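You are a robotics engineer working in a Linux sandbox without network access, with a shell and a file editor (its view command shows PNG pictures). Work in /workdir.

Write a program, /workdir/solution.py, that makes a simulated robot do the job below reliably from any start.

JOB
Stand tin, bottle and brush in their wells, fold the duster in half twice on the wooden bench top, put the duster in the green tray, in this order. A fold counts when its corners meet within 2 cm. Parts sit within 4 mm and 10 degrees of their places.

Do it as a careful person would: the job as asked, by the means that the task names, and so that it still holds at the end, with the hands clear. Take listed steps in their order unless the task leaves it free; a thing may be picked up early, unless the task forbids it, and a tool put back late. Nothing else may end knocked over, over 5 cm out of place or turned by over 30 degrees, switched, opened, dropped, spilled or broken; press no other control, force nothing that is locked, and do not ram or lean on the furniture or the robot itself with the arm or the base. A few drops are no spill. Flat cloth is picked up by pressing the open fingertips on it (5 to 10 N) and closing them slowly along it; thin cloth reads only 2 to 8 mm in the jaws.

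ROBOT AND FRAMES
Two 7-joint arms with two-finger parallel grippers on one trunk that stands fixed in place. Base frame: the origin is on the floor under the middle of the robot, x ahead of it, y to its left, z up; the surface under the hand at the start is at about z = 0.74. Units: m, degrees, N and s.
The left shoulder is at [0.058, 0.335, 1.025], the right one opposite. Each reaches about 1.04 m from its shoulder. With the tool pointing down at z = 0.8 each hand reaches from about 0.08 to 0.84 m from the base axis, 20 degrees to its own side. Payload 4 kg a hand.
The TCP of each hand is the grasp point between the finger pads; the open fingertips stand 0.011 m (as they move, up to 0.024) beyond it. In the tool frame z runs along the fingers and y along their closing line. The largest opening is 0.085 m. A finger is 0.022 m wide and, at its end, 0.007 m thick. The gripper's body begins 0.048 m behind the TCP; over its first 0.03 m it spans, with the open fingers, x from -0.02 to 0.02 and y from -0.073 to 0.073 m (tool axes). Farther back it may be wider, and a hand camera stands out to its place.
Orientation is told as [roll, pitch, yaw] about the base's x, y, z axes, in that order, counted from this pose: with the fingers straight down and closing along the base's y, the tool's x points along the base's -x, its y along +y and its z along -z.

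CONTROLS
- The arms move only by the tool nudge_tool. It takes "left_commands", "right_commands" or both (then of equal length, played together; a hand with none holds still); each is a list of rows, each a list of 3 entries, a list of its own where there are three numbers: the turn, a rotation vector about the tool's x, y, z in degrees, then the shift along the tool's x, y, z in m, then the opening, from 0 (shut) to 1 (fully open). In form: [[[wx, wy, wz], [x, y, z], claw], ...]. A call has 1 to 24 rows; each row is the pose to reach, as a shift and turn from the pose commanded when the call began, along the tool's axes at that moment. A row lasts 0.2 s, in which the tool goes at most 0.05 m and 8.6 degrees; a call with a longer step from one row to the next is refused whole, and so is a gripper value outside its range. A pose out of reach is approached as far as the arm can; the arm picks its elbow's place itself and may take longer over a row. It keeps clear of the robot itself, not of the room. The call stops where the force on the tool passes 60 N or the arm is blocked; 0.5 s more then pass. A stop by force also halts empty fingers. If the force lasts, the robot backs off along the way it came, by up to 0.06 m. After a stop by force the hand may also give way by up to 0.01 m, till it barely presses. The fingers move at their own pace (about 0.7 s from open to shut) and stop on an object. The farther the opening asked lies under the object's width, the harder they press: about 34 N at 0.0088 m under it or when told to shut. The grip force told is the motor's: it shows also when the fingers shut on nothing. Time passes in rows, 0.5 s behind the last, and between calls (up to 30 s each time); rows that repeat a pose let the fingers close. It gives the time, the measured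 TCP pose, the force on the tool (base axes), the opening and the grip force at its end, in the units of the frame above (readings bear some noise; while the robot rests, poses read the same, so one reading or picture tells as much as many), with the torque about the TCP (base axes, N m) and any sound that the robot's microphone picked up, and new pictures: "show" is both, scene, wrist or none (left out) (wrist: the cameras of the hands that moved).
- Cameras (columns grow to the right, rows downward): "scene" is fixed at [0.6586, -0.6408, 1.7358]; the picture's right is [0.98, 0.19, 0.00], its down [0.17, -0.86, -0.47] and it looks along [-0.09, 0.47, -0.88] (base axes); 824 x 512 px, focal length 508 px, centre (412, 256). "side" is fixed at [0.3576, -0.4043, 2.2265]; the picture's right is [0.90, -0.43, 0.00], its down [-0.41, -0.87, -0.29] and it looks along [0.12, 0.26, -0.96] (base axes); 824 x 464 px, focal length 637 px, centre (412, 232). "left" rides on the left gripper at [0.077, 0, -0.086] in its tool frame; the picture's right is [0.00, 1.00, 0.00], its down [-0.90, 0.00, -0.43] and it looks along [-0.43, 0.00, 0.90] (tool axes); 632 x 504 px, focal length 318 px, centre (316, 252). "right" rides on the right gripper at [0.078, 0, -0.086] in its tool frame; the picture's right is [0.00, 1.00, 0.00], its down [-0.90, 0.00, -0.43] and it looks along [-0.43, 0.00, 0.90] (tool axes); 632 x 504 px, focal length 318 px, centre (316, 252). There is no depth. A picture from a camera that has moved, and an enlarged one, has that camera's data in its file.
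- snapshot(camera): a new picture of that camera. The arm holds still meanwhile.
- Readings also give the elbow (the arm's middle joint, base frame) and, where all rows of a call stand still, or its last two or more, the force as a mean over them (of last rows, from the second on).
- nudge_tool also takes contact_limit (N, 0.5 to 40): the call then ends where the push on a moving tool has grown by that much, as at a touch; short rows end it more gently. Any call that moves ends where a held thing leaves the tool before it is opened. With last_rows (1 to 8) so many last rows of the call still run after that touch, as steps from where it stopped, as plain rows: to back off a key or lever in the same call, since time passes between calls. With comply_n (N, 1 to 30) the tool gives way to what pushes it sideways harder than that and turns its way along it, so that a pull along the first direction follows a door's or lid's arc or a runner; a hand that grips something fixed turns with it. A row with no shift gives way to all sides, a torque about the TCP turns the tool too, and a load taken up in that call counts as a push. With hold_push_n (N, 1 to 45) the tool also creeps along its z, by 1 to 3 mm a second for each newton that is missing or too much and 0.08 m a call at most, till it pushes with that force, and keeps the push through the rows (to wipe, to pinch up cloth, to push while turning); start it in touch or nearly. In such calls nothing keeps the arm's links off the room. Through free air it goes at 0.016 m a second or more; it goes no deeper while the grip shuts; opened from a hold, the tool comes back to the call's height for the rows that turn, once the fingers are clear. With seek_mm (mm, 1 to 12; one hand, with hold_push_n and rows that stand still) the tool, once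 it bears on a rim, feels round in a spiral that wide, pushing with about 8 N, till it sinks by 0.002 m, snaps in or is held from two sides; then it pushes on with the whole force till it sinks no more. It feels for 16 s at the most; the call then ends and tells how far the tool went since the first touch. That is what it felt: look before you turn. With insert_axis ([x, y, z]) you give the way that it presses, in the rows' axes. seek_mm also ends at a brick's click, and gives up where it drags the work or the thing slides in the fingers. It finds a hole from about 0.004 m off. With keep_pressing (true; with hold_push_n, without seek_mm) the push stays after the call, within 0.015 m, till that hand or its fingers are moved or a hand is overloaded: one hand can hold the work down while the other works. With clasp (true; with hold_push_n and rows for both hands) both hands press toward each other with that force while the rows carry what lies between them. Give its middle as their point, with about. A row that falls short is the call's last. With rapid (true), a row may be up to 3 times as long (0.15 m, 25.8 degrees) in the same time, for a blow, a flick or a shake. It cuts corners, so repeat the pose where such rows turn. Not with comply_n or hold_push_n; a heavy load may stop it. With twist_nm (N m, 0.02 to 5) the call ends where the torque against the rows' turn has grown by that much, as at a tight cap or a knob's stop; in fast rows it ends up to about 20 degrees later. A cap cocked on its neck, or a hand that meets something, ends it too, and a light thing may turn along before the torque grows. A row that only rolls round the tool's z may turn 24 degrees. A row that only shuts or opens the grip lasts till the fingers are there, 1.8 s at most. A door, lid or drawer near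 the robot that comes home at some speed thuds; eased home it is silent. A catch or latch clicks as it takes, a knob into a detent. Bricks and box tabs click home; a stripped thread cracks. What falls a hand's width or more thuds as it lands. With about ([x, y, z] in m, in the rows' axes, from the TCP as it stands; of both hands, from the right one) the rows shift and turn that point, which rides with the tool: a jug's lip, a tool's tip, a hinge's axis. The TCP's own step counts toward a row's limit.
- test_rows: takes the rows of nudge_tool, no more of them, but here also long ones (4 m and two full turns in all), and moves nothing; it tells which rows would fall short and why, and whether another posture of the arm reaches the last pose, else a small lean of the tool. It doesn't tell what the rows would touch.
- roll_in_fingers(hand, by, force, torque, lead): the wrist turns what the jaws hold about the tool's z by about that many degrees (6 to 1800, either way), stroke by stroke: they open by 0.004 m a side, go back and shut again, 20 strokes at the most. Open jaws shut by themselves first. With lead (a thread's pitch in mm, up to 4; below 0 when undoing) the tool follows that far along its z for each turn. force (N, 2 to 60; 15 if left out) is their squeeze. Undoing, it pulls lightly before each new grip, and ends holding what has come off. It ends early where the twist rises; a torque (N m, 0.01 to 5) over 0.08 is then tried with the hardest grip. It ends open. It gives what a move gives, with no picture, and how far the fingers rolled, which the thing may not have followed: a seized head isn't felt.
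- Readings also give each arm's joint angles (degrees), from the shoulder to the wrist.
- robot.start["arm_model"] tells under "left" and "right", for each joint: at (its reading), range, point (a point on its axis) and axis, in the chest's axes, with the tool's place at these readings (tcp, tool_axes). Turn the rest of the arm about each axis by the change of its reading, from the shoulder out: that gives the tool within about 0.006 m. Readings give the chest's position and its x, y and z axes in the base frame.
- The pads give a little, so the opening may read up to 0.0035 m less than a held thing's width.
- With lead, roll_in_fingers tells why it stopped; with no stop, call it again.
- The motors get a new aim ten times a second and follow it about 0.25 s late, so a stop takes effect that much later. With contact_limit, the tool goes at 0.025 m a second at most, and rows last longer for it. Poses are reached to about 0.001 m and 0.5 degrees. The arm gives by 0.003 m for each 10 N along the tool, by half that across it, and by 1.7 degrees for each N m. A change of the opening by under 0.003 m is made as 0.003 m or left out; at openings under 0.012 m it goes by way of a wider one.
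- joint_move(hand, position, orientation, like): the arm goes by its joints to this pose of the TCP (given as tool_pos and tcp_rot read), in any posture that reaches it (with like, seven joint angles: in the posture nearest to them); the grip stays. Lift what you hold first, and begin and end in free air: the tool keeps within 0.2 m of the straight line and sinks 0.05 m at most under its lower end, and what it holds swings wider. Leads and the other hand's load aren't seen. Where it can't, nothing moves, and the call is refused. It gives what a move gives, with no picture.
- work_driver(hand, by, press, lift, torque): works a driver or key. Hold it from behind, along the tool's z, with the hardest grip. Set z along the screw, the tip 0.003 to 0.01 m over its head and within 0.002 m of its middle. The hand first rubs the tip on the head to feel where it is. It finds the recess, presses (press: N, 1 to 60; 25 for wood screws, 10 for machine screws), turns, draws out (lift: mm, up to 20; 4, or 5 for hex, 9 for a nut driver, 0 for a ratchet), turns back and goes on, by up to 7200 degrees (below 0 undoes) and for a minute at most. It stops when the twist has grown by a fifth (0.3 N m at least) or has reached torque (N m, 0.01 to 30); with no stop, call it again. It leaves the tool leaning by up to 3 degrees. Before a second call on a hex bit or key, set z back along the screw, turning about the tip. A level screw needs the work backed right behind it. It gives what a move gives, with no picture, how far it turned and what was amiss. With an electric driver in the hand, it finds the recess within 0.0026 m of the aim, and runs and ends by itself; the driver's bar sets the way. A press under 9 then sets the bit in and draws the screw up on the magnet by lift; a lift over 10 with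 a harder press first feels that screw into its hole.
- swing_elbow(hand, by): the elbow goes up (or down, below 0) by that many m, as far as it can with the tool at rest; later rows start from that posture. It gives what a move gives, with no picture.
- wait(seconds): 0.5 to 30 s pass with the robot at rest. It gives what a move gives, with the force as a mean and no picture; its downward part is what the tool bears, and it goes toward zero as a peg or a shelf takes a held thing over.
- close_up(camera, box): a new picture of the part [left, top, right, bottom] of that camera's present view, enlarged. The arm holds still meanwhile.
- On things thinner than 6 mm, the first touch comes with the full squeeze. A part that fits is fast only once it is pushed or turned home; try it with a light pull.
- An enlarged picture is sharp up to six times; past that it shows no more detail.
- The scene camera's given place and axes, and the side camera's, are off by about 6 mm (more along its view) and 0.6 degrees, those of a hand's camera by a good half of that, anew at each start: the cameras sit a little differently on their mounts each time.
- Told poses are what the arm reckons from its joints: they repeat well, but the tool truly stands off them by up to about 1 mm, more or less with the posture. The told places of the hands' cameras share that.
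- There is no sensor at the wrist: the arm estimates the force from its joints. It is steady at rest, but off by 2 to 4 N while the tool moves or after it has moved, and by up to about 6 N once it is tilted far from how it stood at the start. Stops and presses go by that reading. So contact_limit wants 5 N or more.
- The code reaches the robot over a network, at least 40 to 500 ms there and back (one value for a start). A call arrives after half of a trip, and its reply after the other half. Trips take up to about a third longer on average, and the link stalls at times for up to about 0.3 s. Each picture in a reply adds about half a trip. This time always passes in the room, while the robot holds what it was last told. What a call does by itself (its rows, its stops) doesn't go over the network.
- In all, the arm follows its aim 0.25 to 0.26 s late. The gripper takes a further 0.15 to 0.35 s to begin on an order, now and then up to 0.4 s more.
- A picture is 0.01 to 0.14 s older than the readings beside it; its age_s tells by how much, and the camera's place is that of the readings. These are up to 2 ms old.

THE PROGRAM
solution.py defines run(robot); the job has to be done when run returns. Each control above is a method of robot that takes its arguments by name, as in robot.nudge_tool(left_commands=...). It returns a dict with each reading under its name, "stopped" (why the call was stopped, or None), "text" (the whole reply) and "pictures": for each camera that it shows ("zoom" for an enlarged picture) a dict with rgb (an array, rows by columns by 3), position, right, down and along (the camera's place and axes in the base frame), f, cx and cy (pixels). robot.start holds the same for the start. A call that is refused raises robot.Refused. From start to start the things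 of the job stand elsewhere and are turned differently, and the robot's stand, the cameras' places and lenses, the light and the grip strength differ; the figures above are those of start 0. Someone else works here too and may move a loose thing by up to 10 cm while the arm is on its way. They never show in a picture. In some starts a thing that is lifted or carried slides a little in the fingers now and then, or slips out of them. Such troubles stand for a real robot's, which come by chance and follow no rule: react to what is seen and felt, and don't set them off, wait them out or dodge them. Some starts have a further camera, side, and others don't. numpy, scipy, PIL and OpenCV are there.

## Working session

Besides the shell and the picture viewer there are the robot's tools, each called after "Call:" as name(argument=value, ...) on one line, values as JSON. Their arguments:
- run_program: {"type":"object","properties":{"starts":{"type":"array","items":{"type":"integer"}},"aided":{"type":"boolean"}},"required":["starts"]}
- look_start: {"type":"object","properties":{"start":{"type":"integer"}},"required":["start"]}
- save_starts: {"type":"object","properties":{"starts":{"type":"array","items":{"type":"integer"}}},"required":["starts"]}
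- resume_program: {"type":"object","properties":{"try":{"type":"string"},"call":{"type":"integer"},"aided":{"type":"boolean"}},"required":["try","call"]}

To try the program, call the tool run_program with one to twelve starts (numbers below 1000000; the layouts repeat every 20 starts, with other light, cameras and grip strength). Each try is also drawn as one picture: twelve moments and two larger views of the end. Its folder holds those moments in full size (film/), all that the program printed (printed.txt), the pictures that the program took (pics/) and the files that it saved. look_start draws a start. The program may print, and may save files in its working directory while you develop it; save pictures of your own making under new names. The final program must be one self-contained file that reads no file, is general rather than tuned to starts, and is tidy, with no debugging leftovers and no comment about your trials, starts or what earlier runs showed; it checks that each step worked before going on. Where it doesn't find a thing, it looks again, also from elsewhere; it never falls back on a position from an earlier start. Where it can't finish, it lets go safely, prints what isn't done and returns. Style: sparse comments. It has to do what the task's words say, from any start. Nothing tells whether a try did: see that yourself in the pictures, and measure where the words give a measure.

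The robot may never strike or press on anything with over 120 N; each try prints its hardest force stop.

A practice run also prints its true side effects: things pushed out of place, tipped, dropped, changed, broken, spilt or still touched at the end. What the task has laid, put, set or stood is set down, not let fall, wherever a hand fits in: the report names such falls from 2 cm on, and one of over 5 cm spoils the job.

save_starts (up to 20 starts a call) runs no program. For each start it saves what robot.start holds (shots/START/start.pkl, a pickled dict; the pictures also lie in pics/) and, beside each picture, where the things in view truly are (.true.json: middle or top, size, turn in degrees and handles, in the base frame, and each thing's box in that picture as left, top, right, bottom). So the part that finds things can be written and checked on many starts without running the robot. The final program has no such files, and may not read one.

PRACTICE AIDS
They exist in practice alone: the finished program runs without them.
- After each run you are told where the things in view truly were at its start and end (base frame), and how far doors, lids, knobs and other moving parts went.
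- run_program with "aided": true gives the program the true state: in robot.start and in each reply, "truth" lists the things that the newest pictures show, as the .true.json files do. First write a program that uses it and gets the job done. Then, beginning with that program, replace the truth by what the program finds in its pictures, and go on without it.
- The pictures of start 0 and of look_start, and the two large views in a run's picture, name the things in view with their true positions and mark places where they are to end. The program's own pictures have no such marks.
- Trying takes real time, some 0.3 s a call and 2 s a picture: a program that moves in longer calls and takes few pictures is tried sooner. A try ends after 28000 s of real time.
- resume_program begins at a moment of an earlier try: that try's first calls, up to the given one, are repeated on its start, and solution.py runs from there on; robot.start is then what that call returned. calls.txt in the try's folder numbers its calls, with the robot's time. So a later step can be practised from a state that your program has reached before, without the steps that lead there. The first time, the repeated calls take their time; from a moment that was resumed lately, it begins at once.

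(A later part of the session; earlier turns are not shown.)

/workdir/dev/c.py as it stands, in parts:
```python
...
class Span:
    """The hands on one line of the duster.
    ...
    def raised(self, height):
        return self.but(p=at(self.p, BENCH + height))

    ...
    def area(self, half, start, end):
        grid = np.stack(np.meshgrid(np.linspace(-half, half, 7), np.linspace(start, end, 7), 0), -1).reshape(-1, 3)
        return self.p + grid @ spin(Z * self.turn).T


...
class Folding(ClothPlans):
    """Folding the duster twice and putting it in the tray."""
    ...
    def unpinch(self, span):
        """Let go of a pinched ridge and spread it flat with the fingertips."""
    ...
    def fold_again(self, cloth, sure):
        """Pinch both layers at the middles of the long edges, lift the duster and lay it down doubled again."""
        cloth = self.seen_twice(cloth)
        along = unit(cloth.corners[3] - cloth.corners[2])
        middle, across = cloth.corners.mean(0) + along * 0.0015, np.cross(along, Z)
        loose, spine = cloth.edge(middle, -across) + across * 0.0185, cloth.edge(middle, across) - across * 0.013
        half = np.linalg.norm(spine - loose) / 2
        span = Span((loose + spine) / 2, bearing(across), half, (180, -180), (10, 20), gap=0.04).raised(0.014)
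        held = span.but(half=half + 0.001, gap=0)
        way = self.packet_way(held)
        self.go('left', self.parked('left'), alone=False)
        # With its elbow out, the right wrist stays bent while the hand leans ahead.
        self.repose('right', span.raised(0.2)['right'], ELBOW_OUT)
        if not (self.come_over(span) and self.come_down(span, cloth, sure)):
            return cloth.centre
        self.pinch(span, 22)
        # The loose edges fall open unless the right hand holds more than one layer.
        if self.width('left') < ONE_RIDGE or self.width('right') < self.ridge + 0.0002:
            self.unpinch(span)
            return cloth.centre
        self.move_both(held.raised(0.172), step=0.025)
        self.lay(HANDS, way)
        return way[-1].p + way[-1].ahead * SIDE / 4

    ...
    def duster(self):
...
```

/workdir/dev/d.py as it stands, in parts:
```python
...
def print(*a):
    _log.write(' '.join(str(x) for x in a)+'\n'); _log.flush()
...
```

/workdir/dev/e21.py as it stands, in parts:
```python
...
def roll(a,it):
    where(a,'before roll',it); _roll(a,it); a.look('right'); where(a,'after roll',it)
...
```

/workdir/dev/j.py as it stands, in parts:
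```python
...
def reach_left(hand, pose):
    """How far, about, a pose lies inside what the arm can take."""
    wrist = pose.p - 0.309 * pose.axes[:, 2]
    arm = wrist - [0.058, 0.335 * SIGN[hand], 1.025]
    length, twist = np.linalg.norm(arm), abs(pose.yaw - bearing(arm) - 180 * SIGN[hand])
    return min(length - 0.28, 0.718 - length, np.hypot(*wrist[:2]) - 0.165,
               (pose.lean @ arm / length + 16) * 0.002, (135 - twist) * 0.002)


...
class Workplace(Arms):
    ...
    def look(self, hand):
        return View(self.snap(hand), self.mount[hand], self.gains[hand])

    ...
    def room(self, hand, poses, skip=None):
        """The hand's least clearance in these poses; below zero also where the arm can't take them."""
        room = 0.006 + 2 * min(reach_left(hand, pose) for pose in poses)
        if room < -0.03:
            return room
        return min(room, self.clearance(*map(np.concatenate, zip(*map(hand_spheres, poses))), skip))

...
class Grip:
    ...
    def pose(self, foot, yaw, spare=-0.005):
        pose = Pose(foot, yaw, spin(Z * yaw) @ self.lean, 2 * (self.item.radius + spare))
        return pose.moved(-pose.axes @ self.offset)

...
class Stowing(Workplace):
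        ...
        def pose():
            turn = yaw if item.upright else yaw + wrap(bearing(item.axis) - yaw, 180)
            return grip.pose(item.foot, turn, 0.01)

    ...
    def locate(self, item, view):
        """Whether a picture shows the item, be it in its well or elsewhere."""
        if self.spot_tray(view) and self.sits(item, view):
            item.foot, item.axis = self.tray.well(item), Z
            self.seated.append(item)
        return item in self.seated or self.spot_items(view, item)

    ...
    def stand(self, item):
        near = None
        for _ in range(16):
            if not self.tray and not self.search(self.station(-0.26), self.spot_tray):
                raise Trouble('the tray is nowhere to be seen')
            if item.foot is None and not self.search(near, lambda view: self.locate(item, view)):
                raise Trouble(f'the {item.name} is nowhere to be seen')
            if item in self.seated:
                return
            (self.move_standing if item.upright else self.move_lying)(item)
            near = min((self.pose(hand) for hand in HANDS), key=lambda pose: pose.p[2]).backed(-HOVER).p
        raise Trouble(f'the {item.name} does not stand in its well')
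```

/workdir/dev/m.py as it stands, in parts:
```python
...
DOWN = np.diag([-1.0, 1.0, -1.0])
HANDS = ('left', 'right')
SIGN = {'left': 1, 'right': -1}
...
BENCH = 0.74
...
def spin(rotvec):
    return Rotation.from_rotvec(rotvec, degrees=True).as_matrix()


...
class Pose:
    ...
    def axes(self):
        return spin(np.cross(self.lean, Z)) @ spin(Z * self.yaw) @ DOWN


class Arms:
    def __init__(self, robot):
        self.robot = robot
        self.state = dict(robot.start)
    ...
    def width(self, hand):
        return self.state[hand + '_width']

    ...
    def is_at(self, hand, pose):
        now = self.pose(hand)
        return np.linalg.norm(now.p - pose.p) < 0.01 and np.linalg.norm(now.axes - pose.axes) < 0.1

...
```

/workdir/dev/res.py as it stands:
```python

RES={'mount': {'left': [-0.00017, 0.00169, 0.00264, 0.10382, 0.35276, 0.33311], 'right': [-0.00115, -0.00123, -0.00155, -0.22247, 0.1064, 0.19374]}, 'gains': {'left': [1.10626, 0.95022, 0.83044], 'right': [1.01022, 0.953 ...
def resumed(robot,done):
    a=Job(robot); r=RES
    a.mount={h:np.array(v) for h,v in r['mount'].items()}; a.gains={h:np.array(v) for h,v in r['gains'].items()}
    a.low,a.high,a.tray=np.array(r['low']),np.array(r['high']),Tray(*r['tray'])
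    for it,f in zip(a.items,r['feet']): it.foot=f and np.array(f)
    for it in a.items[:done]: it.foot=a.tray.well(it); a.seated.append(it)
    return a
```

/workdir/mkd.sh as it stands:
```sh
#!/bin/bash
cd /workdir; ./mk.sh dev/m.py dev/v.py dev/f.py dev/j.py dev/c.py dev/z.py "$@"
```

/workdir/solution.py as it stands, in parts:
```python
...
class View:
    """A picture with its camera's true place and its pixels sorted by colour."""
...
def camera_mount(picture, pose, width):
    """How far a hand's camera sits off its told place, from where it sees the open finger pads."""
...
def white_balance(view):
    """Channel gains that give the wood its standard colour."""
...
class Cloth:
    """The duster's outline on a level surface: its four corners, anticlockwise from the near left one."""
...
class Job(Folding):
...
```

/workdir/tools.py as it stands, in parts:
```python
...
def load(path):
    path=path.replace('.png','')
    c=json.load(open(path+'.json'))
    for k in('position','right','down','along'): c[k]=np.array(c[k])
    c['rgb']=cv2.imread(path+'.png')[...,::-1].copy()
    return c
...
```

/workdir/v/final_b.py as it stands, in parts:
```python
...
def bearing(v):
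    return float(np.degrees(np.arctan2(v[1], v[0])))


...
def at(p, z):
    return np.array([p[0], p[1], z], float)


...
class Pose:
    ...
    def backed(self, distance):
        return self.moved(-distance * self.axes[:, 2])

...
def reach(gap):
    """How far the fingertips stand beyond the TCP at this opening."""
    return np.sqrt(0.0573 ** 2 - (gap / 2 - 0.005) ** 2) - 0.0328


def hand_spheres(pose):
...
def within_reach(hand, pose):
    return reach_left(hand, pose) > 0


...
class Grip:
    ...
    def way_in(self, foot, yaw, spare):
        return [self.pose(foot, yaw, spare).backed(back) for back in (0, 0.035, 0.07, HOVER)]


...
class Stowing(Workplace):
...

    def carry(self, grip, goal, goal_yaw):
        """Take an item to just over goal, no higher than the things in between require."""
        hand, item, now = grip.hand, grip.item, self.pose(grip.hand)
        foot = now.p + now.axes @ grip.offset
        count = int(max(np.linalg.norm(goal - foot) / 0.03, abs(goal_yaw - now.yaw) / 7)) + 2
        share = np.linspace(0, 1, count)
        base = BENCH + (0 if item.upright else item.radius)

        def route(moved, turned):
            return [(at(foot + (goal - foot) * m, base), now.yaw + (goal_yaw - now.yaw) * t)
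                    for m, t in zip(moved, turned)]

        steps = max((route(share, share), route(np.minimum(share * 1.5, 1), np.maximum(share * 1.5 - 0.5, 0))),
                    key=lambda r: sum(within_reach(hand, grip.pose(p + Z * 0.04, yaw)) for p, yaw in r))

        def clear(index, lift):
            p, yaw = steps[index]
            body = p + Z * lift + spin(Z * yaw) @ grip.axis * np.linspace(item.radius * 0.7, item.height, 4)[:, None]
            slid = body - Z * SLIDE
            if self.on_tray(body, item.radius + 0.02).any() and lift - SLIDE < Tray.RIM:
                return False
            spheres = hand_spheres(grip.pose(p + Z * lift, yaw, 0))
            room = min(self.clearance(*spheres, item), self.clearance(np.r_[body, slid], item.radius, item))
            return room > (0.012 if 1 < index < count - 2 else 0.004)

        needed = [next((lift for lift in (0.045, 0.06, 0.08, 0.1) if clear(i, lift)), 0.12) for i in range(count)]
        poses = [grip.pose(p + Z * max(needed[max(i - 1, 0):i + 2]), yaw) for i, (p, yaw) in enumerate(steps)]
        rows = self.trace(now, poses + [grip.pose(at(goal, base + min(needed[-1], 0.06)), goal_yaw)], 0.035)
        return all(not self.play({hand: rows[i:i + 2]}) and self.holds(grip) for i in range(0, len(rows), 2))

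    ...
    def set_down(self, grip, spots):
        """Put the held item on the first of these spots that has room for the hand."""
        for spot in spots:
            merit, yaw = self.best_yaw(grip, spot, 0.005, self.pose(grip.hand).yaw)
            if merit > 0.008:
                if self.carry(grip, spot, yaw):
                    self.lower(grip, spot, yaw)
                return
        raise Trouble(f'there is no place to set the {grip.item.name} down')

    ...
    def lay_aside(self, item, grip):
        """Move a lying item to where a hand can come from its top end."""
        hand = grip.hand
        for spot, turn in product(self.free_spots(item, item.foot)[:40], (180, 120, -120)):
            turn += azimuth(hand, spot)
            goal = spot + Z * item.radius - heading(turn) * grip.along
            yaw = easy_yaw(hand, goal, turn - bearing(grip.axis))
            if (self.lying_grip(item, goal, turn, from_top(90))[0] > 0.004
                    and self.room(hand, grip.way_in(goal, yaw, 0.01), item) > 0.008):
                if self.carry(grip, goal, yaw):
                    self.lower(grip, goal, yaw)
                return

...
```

View /workdir/v/m.png

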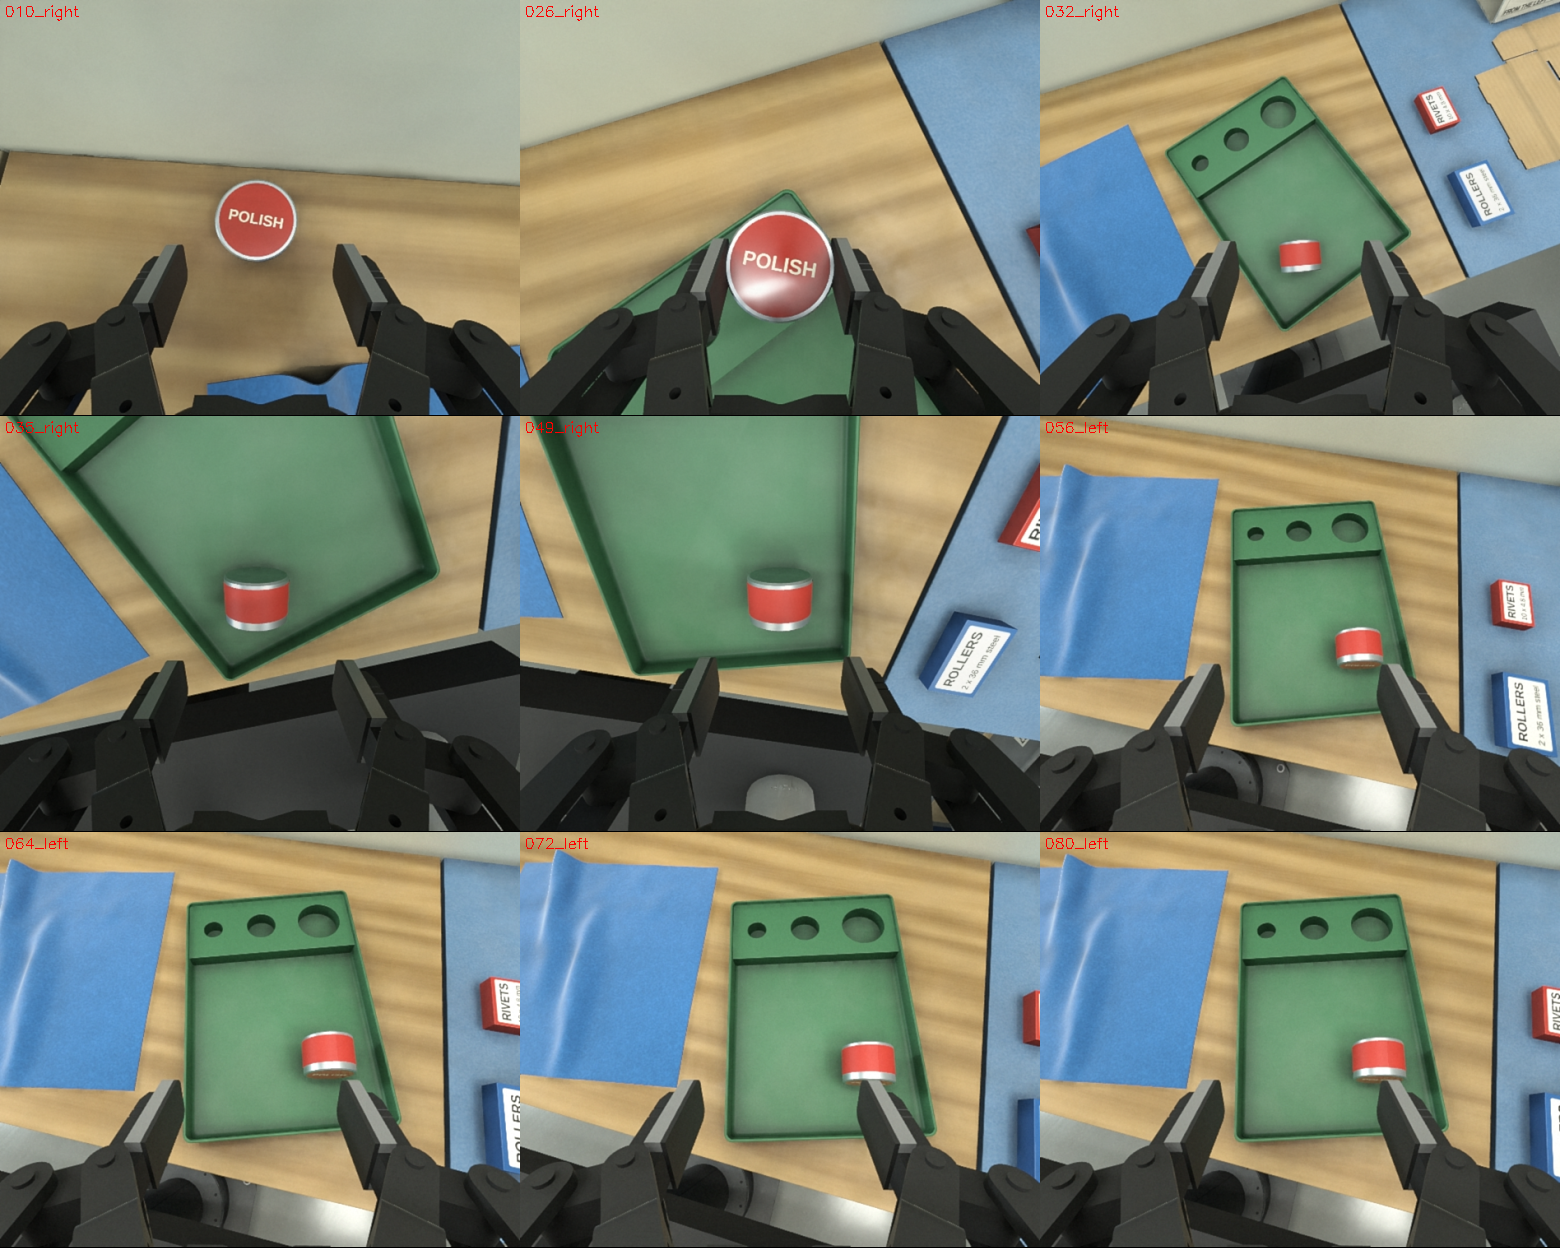

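```bash
cd /workdir && for f in m v f j z; do cp dev/$f.py v/${f}_final_b.py; done; grep -n 'def reach_left\|def room(\|self.mount, self.gains\|stayed and self.is_at\|def axes' dev/{m,v,f,j}.py; cat runs/069_start635/pics/000_left.json | head -c 700; echo; ls shots | head -30 | tr '\n' ' '; cat mk.sh; sed -n 1,25p dev/r5.py
```

```text
dev/m.py:75:    def axes(self):
dev/j.py:22:def reach_left(hand, pose):
dev/j.py:47:        self.mount, self.gains, self.taken_width = {}, {}, 0.0
dev/j.py:149:    def room(self, hand, poses, skip=None):
dev/j.py:261:            if not (stayed and self.is_at(hand, aim)):
{"position": [0.4042, 0.2513, 1.1537], "right": [-0.0013, 1.0, -0.001], "down": [0.9025, 0.0016, 0.4307], "along": [0.4307, -0.0002, -0.9025], "f": 317.6, "cx": 316.0, "cy": 252.0, "age_s": 0.05}
0 1 10 11 12 120 121 122 123 124 125 126 127 128 129 13 130 131 132 133 134 135 136 137 138 139 14 15 16 17 #!/bin/bash
cd /workdir; cat "$@" > solution.py; python3 -m py_compile solution.py
def run(robot):
    a=Folding(robot); k=variant()%6
    a.P=dict(in0=0.022,in1=0.024,fgap=0.04,early=1,stretch=0.001,tilt=35,under=0.009,high=0.045,psi=-4,tilt1=12,push=15,splay=(10,20))
    V=[{},dict(push=20,in0=0.016,in1=0.02),dict(in0=0.016,in1=0.02,splay=(0,25)),dict(push=11),dict(push=20),dict(fgap=0.046)][k]; a.P.update(V); print(V)
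    try:
        a.begin()
        a.duster()
    except Exception: print(traceback.format_exc())
```

Call:
save_starts(starts=[635,617])

```text
shots/635: start.pkl, pics/000_scene.true.json, pics/000_right.true.json, pics/000_left.true.json, pics/000_side.true.json
shots/617: start.pkl, pics/000_scene.true.json, pics/000_right.true.json, pics/000_left.true.json, pics/000_side.true.json
```

```bash
cd /workdir && python3 - <<'E'
def sub(p,a,b):
    s=open(p).read(); assert s.count(a)==1,(p,a,s.count(a)); open(p,'w').write(s.replace(a,b))
sub('dev/m.py','''        return spin(np.cross(self.lean, Z)) @ spin(Z * self.yaw) @ DOWN
''','''        return spin(np.cross(self.lean, Z)) @ spin(Z * self.yaw) @ DOWN

    @property
    def wrist(self):
        return self.p - 0.309 * self.axes[:, 2]
''')
sub('dev/j.py','''    wrist = pose.p - 0.309 * pose.axes[:, 2]
    arm = wrist - [0.058, 0.335 * SIGN[hand], 1.025]
''','''    wrist = pose.wrist
    arm, from_other = (wrist - [0.058, 0.335 * side * SIGN[hand], 1.025] for side in (1, -1))
''')
sub('dev/j.py','''np.hypot(*wrist[:2]) - 0.165,
''','''np.hypot(*wrist[:2]) - 0.165, np.hypot(*from_other[:2]) - 0.2,
''')
sub('dev/j.py','''        self.mount, self.gains, self.taken_width = {}, {}, 0.0
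''','''        self.mount, self.gains, self.taken_width = {}, {}, 0.0
        self.missed = {hand: [] for hand in HANDS}
''')
sub('dev/j.py','''        if room < -0.03:
            return room
''','''        if any(np.linalg.norm(pose.wrist - wrist) < 0.05 for wrist in self.missed[hand] for pose in poses):
            room = min(room, -0.04)
        if room < -0.03:
            return room
''')
sub('dev/j.py','''            if not (stayed and self.is_at(hand, aim)):
''','''            arrived = self.is_at(hand, aim)
            if not arrived:
                self.missed[hand].append(aim.wrist)
            if not (stayed and arrived):
''')
sub('dev/j.py','''            (self.move_standing if item.upright else self.move_lying)(item)
''','''            (self.move_standing if item.upright else self.move_lying)(item)
''')
sub('dev/j.py','''        near = None
        for _ in range(16):
''','''        near = None
        for _ in range(16):
''')
sub('dev/j.py','''            if item in self.seated:
                return
            (self''','''            if item in self.seated:
                self.missed = {hand: [] for hand in HANDS}
                return
            (self''')
sub('dev/c.py','+ along * 0.0015,','+ along * 0.001,')
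E
./mkd.sh; awk 'length>120' solution.py; cp solution.py v/cand_c.py
cat > v/mkres.py <<'E'
import sys,pickle,importlib.util,numpy as np
s=importlib.util.spec_from_file_location('S','v/cand_c.py'); S=importlib.util.module_from_spec(s); s.loader.exec_module(S)
class R: start=pickle.load(open(f'shots/{sys.argv[1]}/start.pkl','rb'))
a=S.Job(R); views=[]
for h in S.HANDS:
    p=a.state['pictures'][h]; a.mount[h]=S.camera_mount(p,a.pose(h),a.width(h)); a.gains[h]=S.white_balance(S.View(p,a.mount[h]))
L=lambda d:{k:np.round(v,5).tolist() for k,v in d.items()}
c=np.array(eval(sys.argv[2]))
print('\nRES=',dict(mount=L(a.mount),gains=L(a.gains),low=(c-S.TOP_SIZE/2).tolist(),high=(c+S.TOP_SIZE/2).tolist(),tray=eval(sys.argv[3]),feet=eval(sys.argv[4])))
E
tail -n +3 dev/res.py | head -0
python3 v/mkres.py 635 '(0.461,0.025)' '[0.416,-0.207,16]' '[None,[0.379,0.352,0.74],[0.467,0.287,0.74]]' > dev/res635.py
sed -n '/^def resumed/,$p' dev/res.py >> dev/res635.py
cat >> dev/res635.py <<'E'
def run(robot):
    try:
        a=resumed(robot,0); a.gap['right']=a.width('right')
        a.cloth=Cloth(np.concatenate([np.linspace(p,q,30) for p,q in zip(*[np.roll([[0.233,0.234,0.741],[0.285,-0.075,0.741],[0.599,-0.02,0.742],[0.545,0.273,0.741]],k,0) for k in (0,-1)])]),BENCH,True)
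        if not a.locate(a.items[0],a.look('right')): print('not located')
        a.stand(a.items[0]); print('end')
    except Exception: print(traceback.format_exc())
E
./mkd.sh dev/d.py dev/res635.py; cat dev/res635.py | head -3
```

```text
RES= {'mount': {'left': [0.00041, -0.00047, 0.00619, -0.10149, -0.52057, -0.08597], 'right': [0.00072, -0.0003, 0.00168, -0.22649, 0.04035, 0.23514]}, 'gains': {'left': [1.16282, 1.07586, 1.04227], 'right': [1.0953, 0.99614, 0.95177]}, 'low': [0.22500000000000003, -0.39899999999999997], 'high': [0.6970000000000001, 0.449], 'tray': [0.416, -0.207, 16], 'feet': [None, [0.379, 0.352, 0.74], [0.467, 0.287, 0.74]]}
def resumed(robot,done):
```

Call:
resume_program(try="runs/069_start635", call=25, aided=true)

```text
start 635: the program ran to its end; ended at 120 s after 52 calls; force stops 0; side effects: none; picture: runs/071_start635/film.png
truly, at the start (base frame, m): green tray middle [0.416, -0.207, 0.752], turned 16.0 degrees; polish tin middle [0.652, 0.248, 0.758], turned -96.0 degrees; oil bottle middle [0.379, 0.352, 0.789], turned 154.0 degrees; track brush middle [0.467, 0.287, 0.783], turned -165.0 degrees; duster middle [0.416, 0.105, 0.742], its own corners [[0.233, 0.234, 0.741], [0.285, -0.075, 0.741], [0.599, -0.02, 0.742], [0.545, 0.273, 0.741]], 98% lying open; wooden bench top top [0.461, 0.025, 0.74], turned 90.0 degrees; green tray top [0.377, -0.218, 0.744], turned 16.0 degrees; guide block middle [0.515, 0.505, 0.751], turned -90.0 degrees; guide block middle [0.445, 0.505, 0.751], turned -90.0 degrees; sash stile middle [0.515, 0.58, 0.8], turned -180.0 degrees; rivet carton middle [0.46, -0.46, 0.748], turned 0.0 degrees; roller carton middle [0.325, -0.46, 0.75], turned 0.0 degrees
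truly, at the end (base frame, m): green tray middle [0.416, -0.208, 0.752], turned 16.0 degrees; polish tin middle [0.532, -0.239, 0.762], turned -61.0 degrees; oil bottle middle [0.379, 0.352, 0.789], turned 154.0 degrees; track brush middle [0.467, 0.287, 0.783], turned -165.0 degrees; duster middle [0.416, 0.105, 0.742], its own corners [[0.233, 0.234, 0.741], [0.285, -0.075, 0.741], [0.599, -0.02, 0.742], [0.545, 0.273, 0.741]], 98% lying open; wooden bench top top [0.461, 0.025, 0.74], turned 90.0 degrees; green tray top [0.378, -0.219, 0.744], turned 16.0 degrees; sash roller middle [0.42, 0.59, 0.758], turned -90.0 degrees; rivet carton middle [0.46, -0.46, 0.748], turned 0.0 degrees; sash stile middle [0.515, 0.58, 0.8], turned -180.0 degrees; guide block middle [0.445, 0.505, 0.751], turned -90.0 degrees; sash roller middle [0.42, 0.675, 0.758], turned -90.0 degrees; sash stile middle [0.515, 0.665, 0.8], turned -180.0 degrees; guide block middle [0.515, 0.505, 0.751], turned -90.0 degrees; roller carton middle [0.325, -0.46, 0.75], turned 0.0 degrees; brown card box inner wall middle [0.415, -0.571, 0.741], turned to -0.0 degrees (shut 90.0, open 0.0)
truly, parts that move: brown card box inner wall turns from 90 (shut) to 0 (open) degrees: -0 at the start, -0 to -0 on the way, -0 at the end; brown card box wall top turns from 90 (shut) to 0 (open) degrees: -0 at the start, -0 to -0 on the way, -0 at the end; brown card box front wall turns from 90 (shut) to 0 (open) degrees: -0 at the start, -0 to -0 on the way, -0 at the end; brown card box left front ear turns from 90 (shut) to 0 (open) degrees: -0 at the start, -0 to -0 on the way, -0 at the end; brown card box right front ear turns from 90 (shut) to 0 (open) degrees: -0 at the start, -0 to -0 on the way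, -0 at the end; brown card box right side turns from 90 (shut) to 0 (open) degrees: 0 at the start, 0 to 0 on the way, 0 at the end; brown card box left side turns from 90 (shut) to 0 (open) degrees: 0 at the start, 0 to 0 on the way, 0 at the end
```

```bash
cd /workdir && cp v/final_b.py solution.py; cut -c1-240 runs/$(ls runs | tail -1)/log.txt
```

```text
45s tin take True right [0. 0.] -195 LYING
57s tin let go NOT SEATED w60.8 inhand[  4.4  -0.8 113.7] tilt90 z2 well[-119.   -17.7]
68s tin take True left [-50.  -0.] 131 LYING
OFF 83s left 23 0 [ 514. -211.  890.] 221 [-30. -26.] [ 40  73  28  22 -65 100 -73] stopped in row 2 (left hand): the arm was blocked (forearm o the left forearm leant on something, up to 68 N hardest press of base, trunk or arm so far: 62 
83s tin CARRY False 49.6->49.1
OFF 92s left 76 0 [ 540. -176.  878.] 221 [-30. -26.] [ 40  75  26  29 -63  95 -66] stopped in row 2 (left hand): the arm was blocked (forearm o the left forearm leant on something, up to 22 N hardest press of base, trunk or arm so far: 62 
92s tin let go NOT SEATED w60.8 inhand[20.9  8.8 46.9] tilt0 z20 well[-43.   16.3]
107s tin take True right [-0. -0.] -166 
113s tin touch 15 w50.0 inhand[-0.6  0.2 23. ] tilt0 z18 well[ 0.  -0.7]
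119s tin let go seated w60.1 inhand[ -0.1  -0.1 124.4] tilt0 z4 well[1.  0.3]
end
```

```bash
cd /workdir && python3 - <<'E'
def sub(p,a,b):
    s=open(p).read(); assert s.count(a)==1,(p,a,s.count(a)); open(p,'w').write(s.replace(a,b))
s=open('dev/j.py').read()
i=s.index('    def carry(self, grip, goal, goal_yaw):'); j=s.index('        def clear(index, lift):')
s=s[:i]+'''    def route(self, grip, goal, goal_yaw):
        """Places on the top and yaws by which the held item gets to goal."""
        now = self.pose(grip.hand)
        foot = now.p + now.axes @ grip.offset
        share = np.linspace(0, 1, int(max(np.linalg.norm(goal - foot) / 0.03, abs(goal_yaw - now.yaw) / 7)) + 2)
        base = BENCH + (0 if grip.item.upright else grip.item.radius)
        routes = ([(at(foot + (goal - foot) * m, base), now.yaw + (goal_yaw - now.yaw) * t) for m, t in zip(*shares)]
                  for shares in ((share, share), (np.minimum(share * 1.5, 1), np.maximum(share * 1.5 - 0.5, 0))))
        return max(routes, key=lambda r: sum(within_reach(grip.hand, grip.pose(p + Z * 0.04, yaw)) for p, yaw in r))

    def meets_wall(self, grip, goal, goal_yaw):
        """Whether the hand would swing out to the wall on its route, farther than it is at the start."""
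        spheres = (hand_spheres(grip.pose(p, yaw)) for p, yaw in self.route(grip, goal, goal_yaw))
        ahead = [(centres[:, 0] + radii).max() for centres, radii in spheres]
        return max(ahead) > max(self.high[0] - 0.005, ahead[0] + 0.003)

    def carry(self, grip, goal, goal_yaw):
        """Take an item to just over goal, no higher than the things in between require."""
        hand, item, now = grip.hand, grip.item, self.pose(grip.hand)
        steps = self.route(grip, goal, goal_yaw)
        count, base = len(steps), steps[0][0][2]

'''+s[j:]
open('dev/j.py','w').write(s)
sub('dev/j.py','''            if merit > 0.008:
                if self.carry(grip, spot, yaw):''','''            if merit > 0.008 and not self.meets_wall(grip, spot, yaw):
                if self.carry(grip, spot, yaw):''')
sub('dev/j.py','''                    and self.room(hand, grip.way_in(goal, yaw, 0.01), item) > 0.008):
''','''                    and self.room(hand, grip.way_in(goal, yaw, 0.01), item) > 0.008
                    and not self.meets_wall(grip, goal, yaw)):
''')
E
./mkd.sh; awk 'length>120' solution.py; cp solution.py v/cand_c.py; diff v/final_b.py v/cand_c.py | grep -c '^[<>]'; ./mkd.sh dev/d.py dev/res635.py
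```

```text
62
```

Call:
resume_program(try="runs/069_start635", call=25, aided=true)

```text
start 635: the program ran to its end; ended at 122 s after 58 calls; force stops 0; side effects: none; picture: runs/072_start635/film.png
truly, at the start (base frame, m): green tray middle [0.416, -0.207, 0.752], turned 16.0 degrees; polish tin middle [0.652, 0.248, 0.758], turned -96.0 degrees; oil bottle middle [0.379, 0.352, 0.789], turned 154.0 degrees; track brush middle [0.467, 0.287, 0.783], turned -165.0 degrees; duster middle [0.416, 0.105, 0.742], its own corners [[0.233, 0.234, 0.741], [0.285, -0.075, 0.741], [0.599, -0.02, 0.742], [0.545, 0.273, 0.741]], 98% lying open; wooden bench top top [0.461, 0.025, 0.74], turned 90.0 degrees; green tray top [0.377, -0.218, 0.744], turned 16.0 degrees; guide block middle [0.515, 0.505, 0.751], turned -90.0 degrees; guide block middle [0.445, 0.505, 0.751], turned -90.0 degrees; sash stile middle [0.515, 0.58, 0.8], turned -180.0 degrees; rivet carton middle [0.46, -0.46, 0.748], turned 0.0 degrees; roller carton middle [0.325, -0.46, 0.75], turned 0.0 degrees
truly, at the end (base frame, m): green tray middle [0.417, -0.207, 0.752], turned 16.0 degrees; polish tin middle [0.533, -0.238, 0.762], turned 3.0 degrees; oil bottle middle [0.379, 0.352, 0.789], turned 154.0 degrees; track brush middle [0.467, 0.287, 0.783], turned -165.0 degrees; duster middle [0.416, 0.105, 0.742], its own corners [[0.233, 0.234, 0.741], [0.285, -0.075, 0.741], [0.599, -0.02, 0.742], [0.545, 0.273, 0.741]], 98% lying open; wooden bench top top [0.461, 0.025, 0.74], turned 90.0 degrees; green tray top [0.378, -0.218, 0.744], turned 16.0 degrees; rivet carton middle [0.46, -0.46, 0.748], turned 0.0 degrees; sash roller middle [0.42, 0.59, 0.758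], turned -90.0 degrees; sash stile middle [0.515, 0.58, 0.8], turned -180.0 degrees; guide block middle [0.445, 0.505, 0.751], turned -90.0 degrees; dust seal middle [0.34, 0.675, 0.752], turned -90.0 degrees; sash roller middle [0.42, 0.675, 0.758], turned -90.0 degrees; roller carton middle [0.325, -0.46, 0.75], turned 0.0 degrees; sash stile middle [0.515, 0.665, 0.8], turned -180.0 degrees; guide block middle [0.515, 0.505, 0.751], turned -90.0 degrees
truly, parts that move: brown card box inner wall turns from 90 (shut) to 0 (open) degrees: -0 at the start, -0 to -0 on the way, -0 at the end; brown card box wall top turns from 90 (shut) to 0 (open) degrees: -0 at the start, -0 to -0 on the way, -0 at the end; brown card box front wall turns from 90 (shut) to 0 (open) degrees: -0 at the start, -0 to -0 on the way, -0 at the end; brown card box left front ear turns from 90 (shut) to 0 (open) degrees: -0 at the start, -0 to -0 on the way, -0 at the end; brown card box left side turns from 90 (shut) to 0 (open) degrees: 0 at the start, 0 to 0 on the way, 0 at the end; brown card box right front ear turns from 90 (shut) to 0 (open) degrees: -0 at the start, -0 to -0 on the way, -0 at the end; brown card box right side turns from 90 (shut) to 0 (open) degrees: 0 at the start, 0 to 0 on the way, 0 at the end
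```

```bash
cd /workdir && cp v/final_b.py solution.py; cut -c1-260 runs/$(ls runs | tail -1)/log.txt
```

```text
46s tin take True right [0. 0.] -194 LYING
58s tin let go NOT SEATED w60.8 inhand[  3.8   0.  113.3] tilt90 z2 well[-120.   -17.7]
70s tin take True left [-50.  -0.] 134 LYING
94s tin let go NOT SEATED w59.6 inhand[  5.   -1.6 114.7] tilt0 z0 well[ 88.  297.3]
105s tin take True right [-22.  -0.] -115 
116s tin touch 14 w50.0 inhand[-2.9  0.3 25.6] tilt1 z18 well[2.  1.3]
122s tin let go seated w60.1 inhand[ -3.4  -0.4 126.2] tilt0 z4 well[1.  0.3]
end
```

```bash
cd /workdir && python3 v/mkres.py 617 '(0.562,-0.025)' '[0.531,-0.281,-21]' '[None,None,None]' > dev/res617.py
sed -n '/^def resumed/,$p' dev/res.py >> dev/res617.py
cat >> dev/res617.py <<'E'
def held(robot):
    a=resumed(robot,3); a.ridge=0.0024
    l,r=(a.pose(h).backed(-reach(0)).p for h in HANDS)
    return a,Span((l+r)/2,bearing(l-r),np.linalg.norm((l-r)[:2])/2,(180,-180),(10,20),gap=0.04).raised(0.014)
Folding.put_away=lambda a,c,s: 1/0
E
cat > dev/x617.py <<'E'
def run(robot):
    try:
        a,span=held(robot)
        a.unpinch(span)
        a.cloth=Cloth(span.area(0.08,-0.15,0.15),BENCH,True)
        a.duster(); print('end')
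    except Exception: print(traceback.format_exc()[-150:])
E
./mkd.sh dev/d.py dev/res617.py dev/x617.py
```

```text
(no output)
```

Call:
resume_program(try="runs/068_start617", call=124, aided=true)

```text
start 617: the program ran to its end; ended at 308 s after 49 calls; force stops 0; side effects: none; picture: runs/073_start617/film.png
truly, at the start (base frame, m): green tray middle [0.533, -0.279, 0.752], turned -21.0 degrees; polish tin middle [0.543, 0.279, 0.758], turned 126.0 degrees; oil bottle middle [0.742, 0.243, 0.789], turned -64.0 degrees; track brush middle [0.638, 0.269, 0.783], turned 138.0 degrees; duster middle [0.54, 0.06, 0.742], its own corners [[0.365, 0.199, 0.741], [0.398, -0.111, 0.741], [0.715, -0.076, 0.742], [0.679, 0.22, 0.741]], 98% lying open; wooden bench top top [0.562, -0.025, 0.74], turned 90.0 degrees; green tray top [0.496, -0.264, 0.744], turned -21.0 degrees; guide block middle [0.545, 0.455, 0.751], turned -90.0 degrees; guide block middle [0.615, 0.455, 0.751], turned -90.0 degrees; sash stile middle [0.615, 0.53, 0.8], turned -180.0 degrees; sash roller middle [0.52, 0.54, 0.758], turned -90.0 degrees
truly, at the end (base frame, m): green tray middle [0.531, -0.281, 0.752], turned -21.0 degrees; polish tin middle [0.604, -0.376, 0.762], turned 134.0 degrees; oil bottle middle [0.63, -0.308, 0.793], turned -67.0 degrees; track brush middle [0.652, -0.253, 0.787], turned 20.0 degrees; duster middle [0.502, 0.068, 0.744], its own corners [[0.443, 0.161, 0.741], [0.458, 0.161, 0.741], [0.465, 0.167, 0.743], [0.47, 0.167, 0.745]], 28% lying open; wooden bench top top [0.562, -0.025, 0.74], turned 90.0 degrees; green tray top [0.494, -0.267, 0.744], turned -21.0 degrees; roller carton middle [0.425, -0.51, 0.75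], turned 0.0 degrees; brown card box right front ear middle [0.402, -0.681, 0.741], turned to -0.0 degrees (shut 90.0, open 0.0); brown card box inner wall middle [0.515, -0.621, 0.741], turned to -0.0 degrees (shut 90.0, open 0.0); brown card box wall top middle [0.515, -0.65, 0.741], turned to -0.0 degrees (shut 90.0, open 0.0); rivet carton middle [0.56, -0.51, 0.748], turned 0.0 degrees; brown card box front wall middle [0.515, -0.68, 0.741], turned to -0.0 degrees (shut 90.0, open 0.0); brown card box right side middle [0.402, -0.798, 0.741], turned to 0.0 degrees (shut 90.0, open 0.0); brown card box middle [0.515, -0.798, 0.741], turned -180.0 degrees; brown card box left front ear middle [0.628, -0.681, 0.741], turned to -0.0 degrees (shut 90.0, open 0.0)
truly, parts that move: brown card box inner wall turns from 90 (shut) to 0 (open) degrees: -0 at the start, -0 to -0 on the way, -0 at the end; brown card box wall top turns from 90 (shut) to 0 (open) degrees: -0 at the start, -0 to -0 on the way, -0 at the end; brown card box left front ear turns from 90 (shut) to 0 (open) degrees: -0 at the start, -0 to -0 on the way, -0 at the end; brown card box front wall turns from 90 (shut) to 0 (open) degrees: -0 at the start, -0 to -0 on the way, -0 at the end; brown card box right front ear turns from 90 (shut) to 0 (open) degrees: -0 at the start, -0 to -0 on the way, -0 at the end; brown card box right side turns from 90 (shut) to 0 (open) degrees: 0 at the start, 0 to 0 on the way, 0 at the end
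```

```bash
cd /workdir && cp v/final_b.py solution.py; cut -c1-200 runs/$(ls runs | tail -1)/log.txt
```

```text
211s UNPINCH w84.4/84.8 top16 0-3(-12 -4 2) 1-2(0 -1 2) len 302 305
216s seen [160.1 312.6] 0.96 yaw1 folds 1 top16 0-3(-12 -4 2) 1-2(0 -1 2) len 302 305
twice [-0.5 -0.8]
230s spread 27 42 -48 97 60 59 -99
aim left in 18.0 right in 14.4 top 20.4 along -0.3/2.3
244s pinch w3.6/2.4 top33 0-3(-18 -5 0) 1-2(0 0 2) len 282 286
251s UNPINCH w84.0/84.0 top29 0-3(-19 -8 0) 1-2(-1 0 2) len 291 298
255s seen [164.3 296.2] 0.94 yaw3 folds 1 top20 0-3(-21 -9 0) 1-2(-1 0 2) len 291 299
twice [0.8 0.8]
276s spread 26 42 -49 99 61 57 -99
aim left in 25.5 right in 4.7 top 15.7 along -0.1/4.5
292s pinch w3.2/4.0 top33 0-3(-21 -14 0) 1-2(-1 0 2) len 269 282
300s laid (490 0 -20) J 2 76 -69 134 137 75 -170 w3.2/4.0 top26 MAX 29 0-3(-28 -7 -4) 1-2(-6 -7 -2) 3-2(5 -1 2)
308s seen [172.2 166.4] 0.93 yaw-22 folds 2 top19 MAX 28 0-3(-27 -6 -4) 1-2(-7 -6 -2) 3-2(5 0 2)
olution.py", line 1498, in <lambda>
    Folding.put_away=lambda a,c,s: 1/0
                                   ~^~
ZeroDivisionError: division by zero
```

```bash
cd /workdir && cp v/cand_c.py solution.py && wc -l solution.py && python3 -c "import ast;ast.parse(open('solution.py').read())" && diff v/final_b.py solution.py; cat v/chk066.py
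```

```text
1400 solution.py
77a78,81
>     @property
>     def wrist(self):
>         return self.p - 0.309 * self.axes[:, 2]
> 
592,593c596,597
<     wrist = pose.p - 0.309 * pose.axes[:, 2]
<     arm = wrist - [0.058, 0.335 * SIGN[hand], 1.025]
---
>     wrist = pose.wrist
>     arm, from_other = (wrist - [0.058, 0.335 * side * SIGN[hand], 1.025] for side in (1, -1))
595c599
<     return min(length - 0.28, 0.718 - length, np.hypot(*wrist[:2]) - 0.165,
---
>     return min(length - 0.28, 0.718 - length, np.hypot(*wrist[:2]) - 0.165, np.hypot(*from_other[:2]) - 0.2,
615a620
>         self.missed = {hand: [] for hand in HANDS}
719a725,726
>         if any(np.linalg.norm(pose.wrist - wrist) < 0.05 for wrist in self.missed[hand] for pose in poses):
>             room = min(room, -0.04)
829c836,839
<             if not (stayed and self.is_at(hand, aim)):
---
>             arrived = self.is_at(hand, aim)
>             if not arrived:
>                 self.missed[hand].append(aim.wrist)
>             if not (stayed and arrived):
852a863,878
>     def route(self, grip, goal, goal_yaw):
>         """Places on the top and yaws by which the held item gets to goal."""
>         now = self.pose(grip.hand)
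>         foot = now.p + now.axes @ grip.offset
>         share = np.linspace(0, 1, int(max(np.linalg.norm(goal - foot) / 0.03, abs(goal_yaw - now.yaw) / 7)) + 2)
>         base = BENCH + (0 if grip.item.upright else grip.item.radius)
>         routes = ([(at(foot + (goal - foot) * m, base), now.yaw + (goal_yaw - now.yaw) * t) for m, t in zip(*shares)]
>                   for shares in ((share, share), (np.minimum(share * 1.5, 1), np.maximum(share * 1.5 - 0.5, 0))))
>         return max(routes, key=lambda r: sum(within_reach(grip.hand, grip.pose(p + Z * 0.04, yaw)) for p, yaw in r))
> 
>     def meets_wall(self, grip, goal, goal_yaw):
>         """Whether the hand would swing out to the wall on its route, farther than it is at the start."""
>         spheres = (hand_spheres(grip.pose(p, yaw)) for p, yaw in self.route(grip, goal, goal_yaw))
>         ahead = [(centres[:, 0] + radii).max() for centres, radii in spheres]
>         return max(ahead) > max(self.high[0] - 0.005, ahead[0] + 0.003)
> 
856,866c882,883
<         foot = now.p + now.axes @ grip.offset
<         count = int(max(np.linalg.norm(goal - foot) / 0.03, abs(goal_yaw - now.yaw) / 7)) + 2
<         share = np.linspace(0, 1, count)
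<         base = BENCH + (0 if item.upright else item.radius)
< 
<         def route(moved, turned):
<             return [(at(foot + (goal - foot) * m, base), now.yaw + (goal_yaw - now.yaw) * t)
<                     for m, t in zip(moved, turned)]
< 
<         steps = max((route(share, share), route(np.minimum(share * 1.5, 1), np.maximum(share * 1.5 - 0.5, 0))),
<                     key=lambda r: sum(within_reach(hand, grip.pose(p + Z * 0.04, yaw)) for p, yaw in r))
---
>         steps = self.route(grip, goal, goal_yaw)
>         count, base = len(steps), steps[0][0][2]
893c910
<             if merit > 0.008:
---
>             if merit > 0.008 and not self.meets_wall(grip, spot, yaw):
1001c1018,1019
<                     and self.room(hand, grip.way_in(goal, yaw, 0.01), item) > 0.008):
---
>                     and self.room(hand, grip.way_in(goal, yaw, 0.01), item) > 0.008
>                     and not self.meets_wall(grip, goal, yaw)):
1041a1060
>                 self.missed = {hand: [] for hand in HANDS}
1191a1211
>     ridge = ONE_RIDGE
1279c1299,1300
<         if min(map(self.width, HANDS)) < ONE_RIDGE:
---
>         self.ridge = min(map(self.width, HANDS))
>         if self.ridge < ONE_RIDGE:
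1292c1313
<         middle, across = cloth.corners.mean(0) - along * 0.001, np.cross(along, Z)
---
>         middle, across = cloth.corners.mean(0) + along * 0.001, np.cross(along, Z)
1304c1325,1326
<         if min(map(self.width, HANDS)) < ONE_RIDGE:
---
>         # The loose edges fall open unless the right hand holds more than one layer.
>         if self.width('left') < ONE_RIDGE or self.width('right') < self.ridge + 0.0002:
import numpy as np, itertools
D={560:((.649,-.282),2,(.753,-.34),(.751,-.268),(.749,-.208),(.604,-.276),[[0.526,-0.202,0.75],[0.528,-0.205,0.745],[0.528,-0.2,0.747],[0.531,-0.201,0.749]]),
561:((.468,-.286),-11,(.556,-.367),(.569,-.296),(.581,-.237),(.429,-.273),[[0.368,-0.184,0.75],[0.37,-0.185,0.745],[0.373,-0.182,0.746],[0.376,-0.182,0.749]]),
562:((.456,-.293),175,(.361,-.222),(.354,-.293),(.348,-.352),(.49,-.291),[[0.42,-0.209,0.75],[0.423,-0.211,0.745],[0.425,-0.207,0.746],[0.425,-0.207,0.75]]),
564:((.567,-.292),-13,(.653,-.375),(.669,-.305),(.682,-.247),(.525,-.277),[[0.466,-0.187,0.75],[0.471,-0.192,0.745],[0.474,-0.182,0.747],[0.478,-0.183,0.749]]),
567:((.506,-.208),28,(.625,-.215),(.592,-.151),(.563,-.099),(.469,-.223),[[0.365,-0.189,0.75],[0.369,-0.192,0.745],[0.369,-0.185,0.746],[0.371,-0.183,0.749]]),
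569:((.503,-.373),17,(.619,-.401),(.597,-.332),(.581,-.275),(.468,-.383),[[0.371,-0.332,0.75],[0.375,-0.335,0.745],[0.376,-0.328,0.746],[0.379,-0.327,0.749]]),
570:((.505,-.244),-115,(.405,-.309),(.471,-.339),(.525,-.366),(.522,-.209),[[0.419,-0.242,0.75],[0.424,-0.245,0.745],[0.419,-0.24,0.746],[0.421,-0.235,0.749]]),
571:((.592,-.261),-25,(.659,-.36),(.689,-.294),(.714,-.241),(.554,-.24),[[0.516,-0.139,0.75],[0.515,-0.143,0.745],[0.517,-0.139,0.746],[0.522,-0.14,0.749]]),
586:((.604,-.266),81,(.682,-.175),(.61,-.163),(.55,-.154),(.596,-.302),[[0.503,-0.357,0.749],[0.512,-0.361,0.745],[0.504,-0.357,0.746],[0.504,-0.353,0.748]]),
598:((.588,-.33),150,(.531,-.225),(.494,-.287),(.464,-.339),(.621,-.343),[[0.589,-0.24,0.75],[0.588,-0.245,0.745],[0.589,-0.24,0.747],[0.595,-0.242,0.749]]),
611:((.592,-.261),-25,(.658,-.36),(.689,-.295),(.715,-.241),(.554,-.239),[[0.513,-0.139,0.75],[0.516,-0.141,0.745],[0.518,-0.138,0.746],[0.521,-0.14,0.749]]),
617:((.53,-.278),-22,(.602,-.374),(.628,-.307),(.651,-.253),(.492,-.26),[[0.45,-0.16,0.75],[0.45,-0.165,0.745],[0.452,-0.16,0.746],[0.454,-0.162,0.748]])}
for s,(c,a,t,b,r,d,k) in D.items():
    a=np.radians(a);R=np.array([[np.cos(a),-np.sin(a)],[np.sin(a),np.cos(a)]])
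    e=[1000*np.linalg.norm((np.array(p)-c)@R-[.1019,w]) for p,w in zip((t,b,r),(-.0618,.0102,.0702))]
    k=np.array(k)
    print(s,'wells mm',np.round(e,1),'corner gap',round(1000*max(np.linalg.norm(p-q) for p,q in itertools.combinations(k,2)),1),'duster off',np.round(1000*((np.array(d)-c)@R-[-.04,0])))
```

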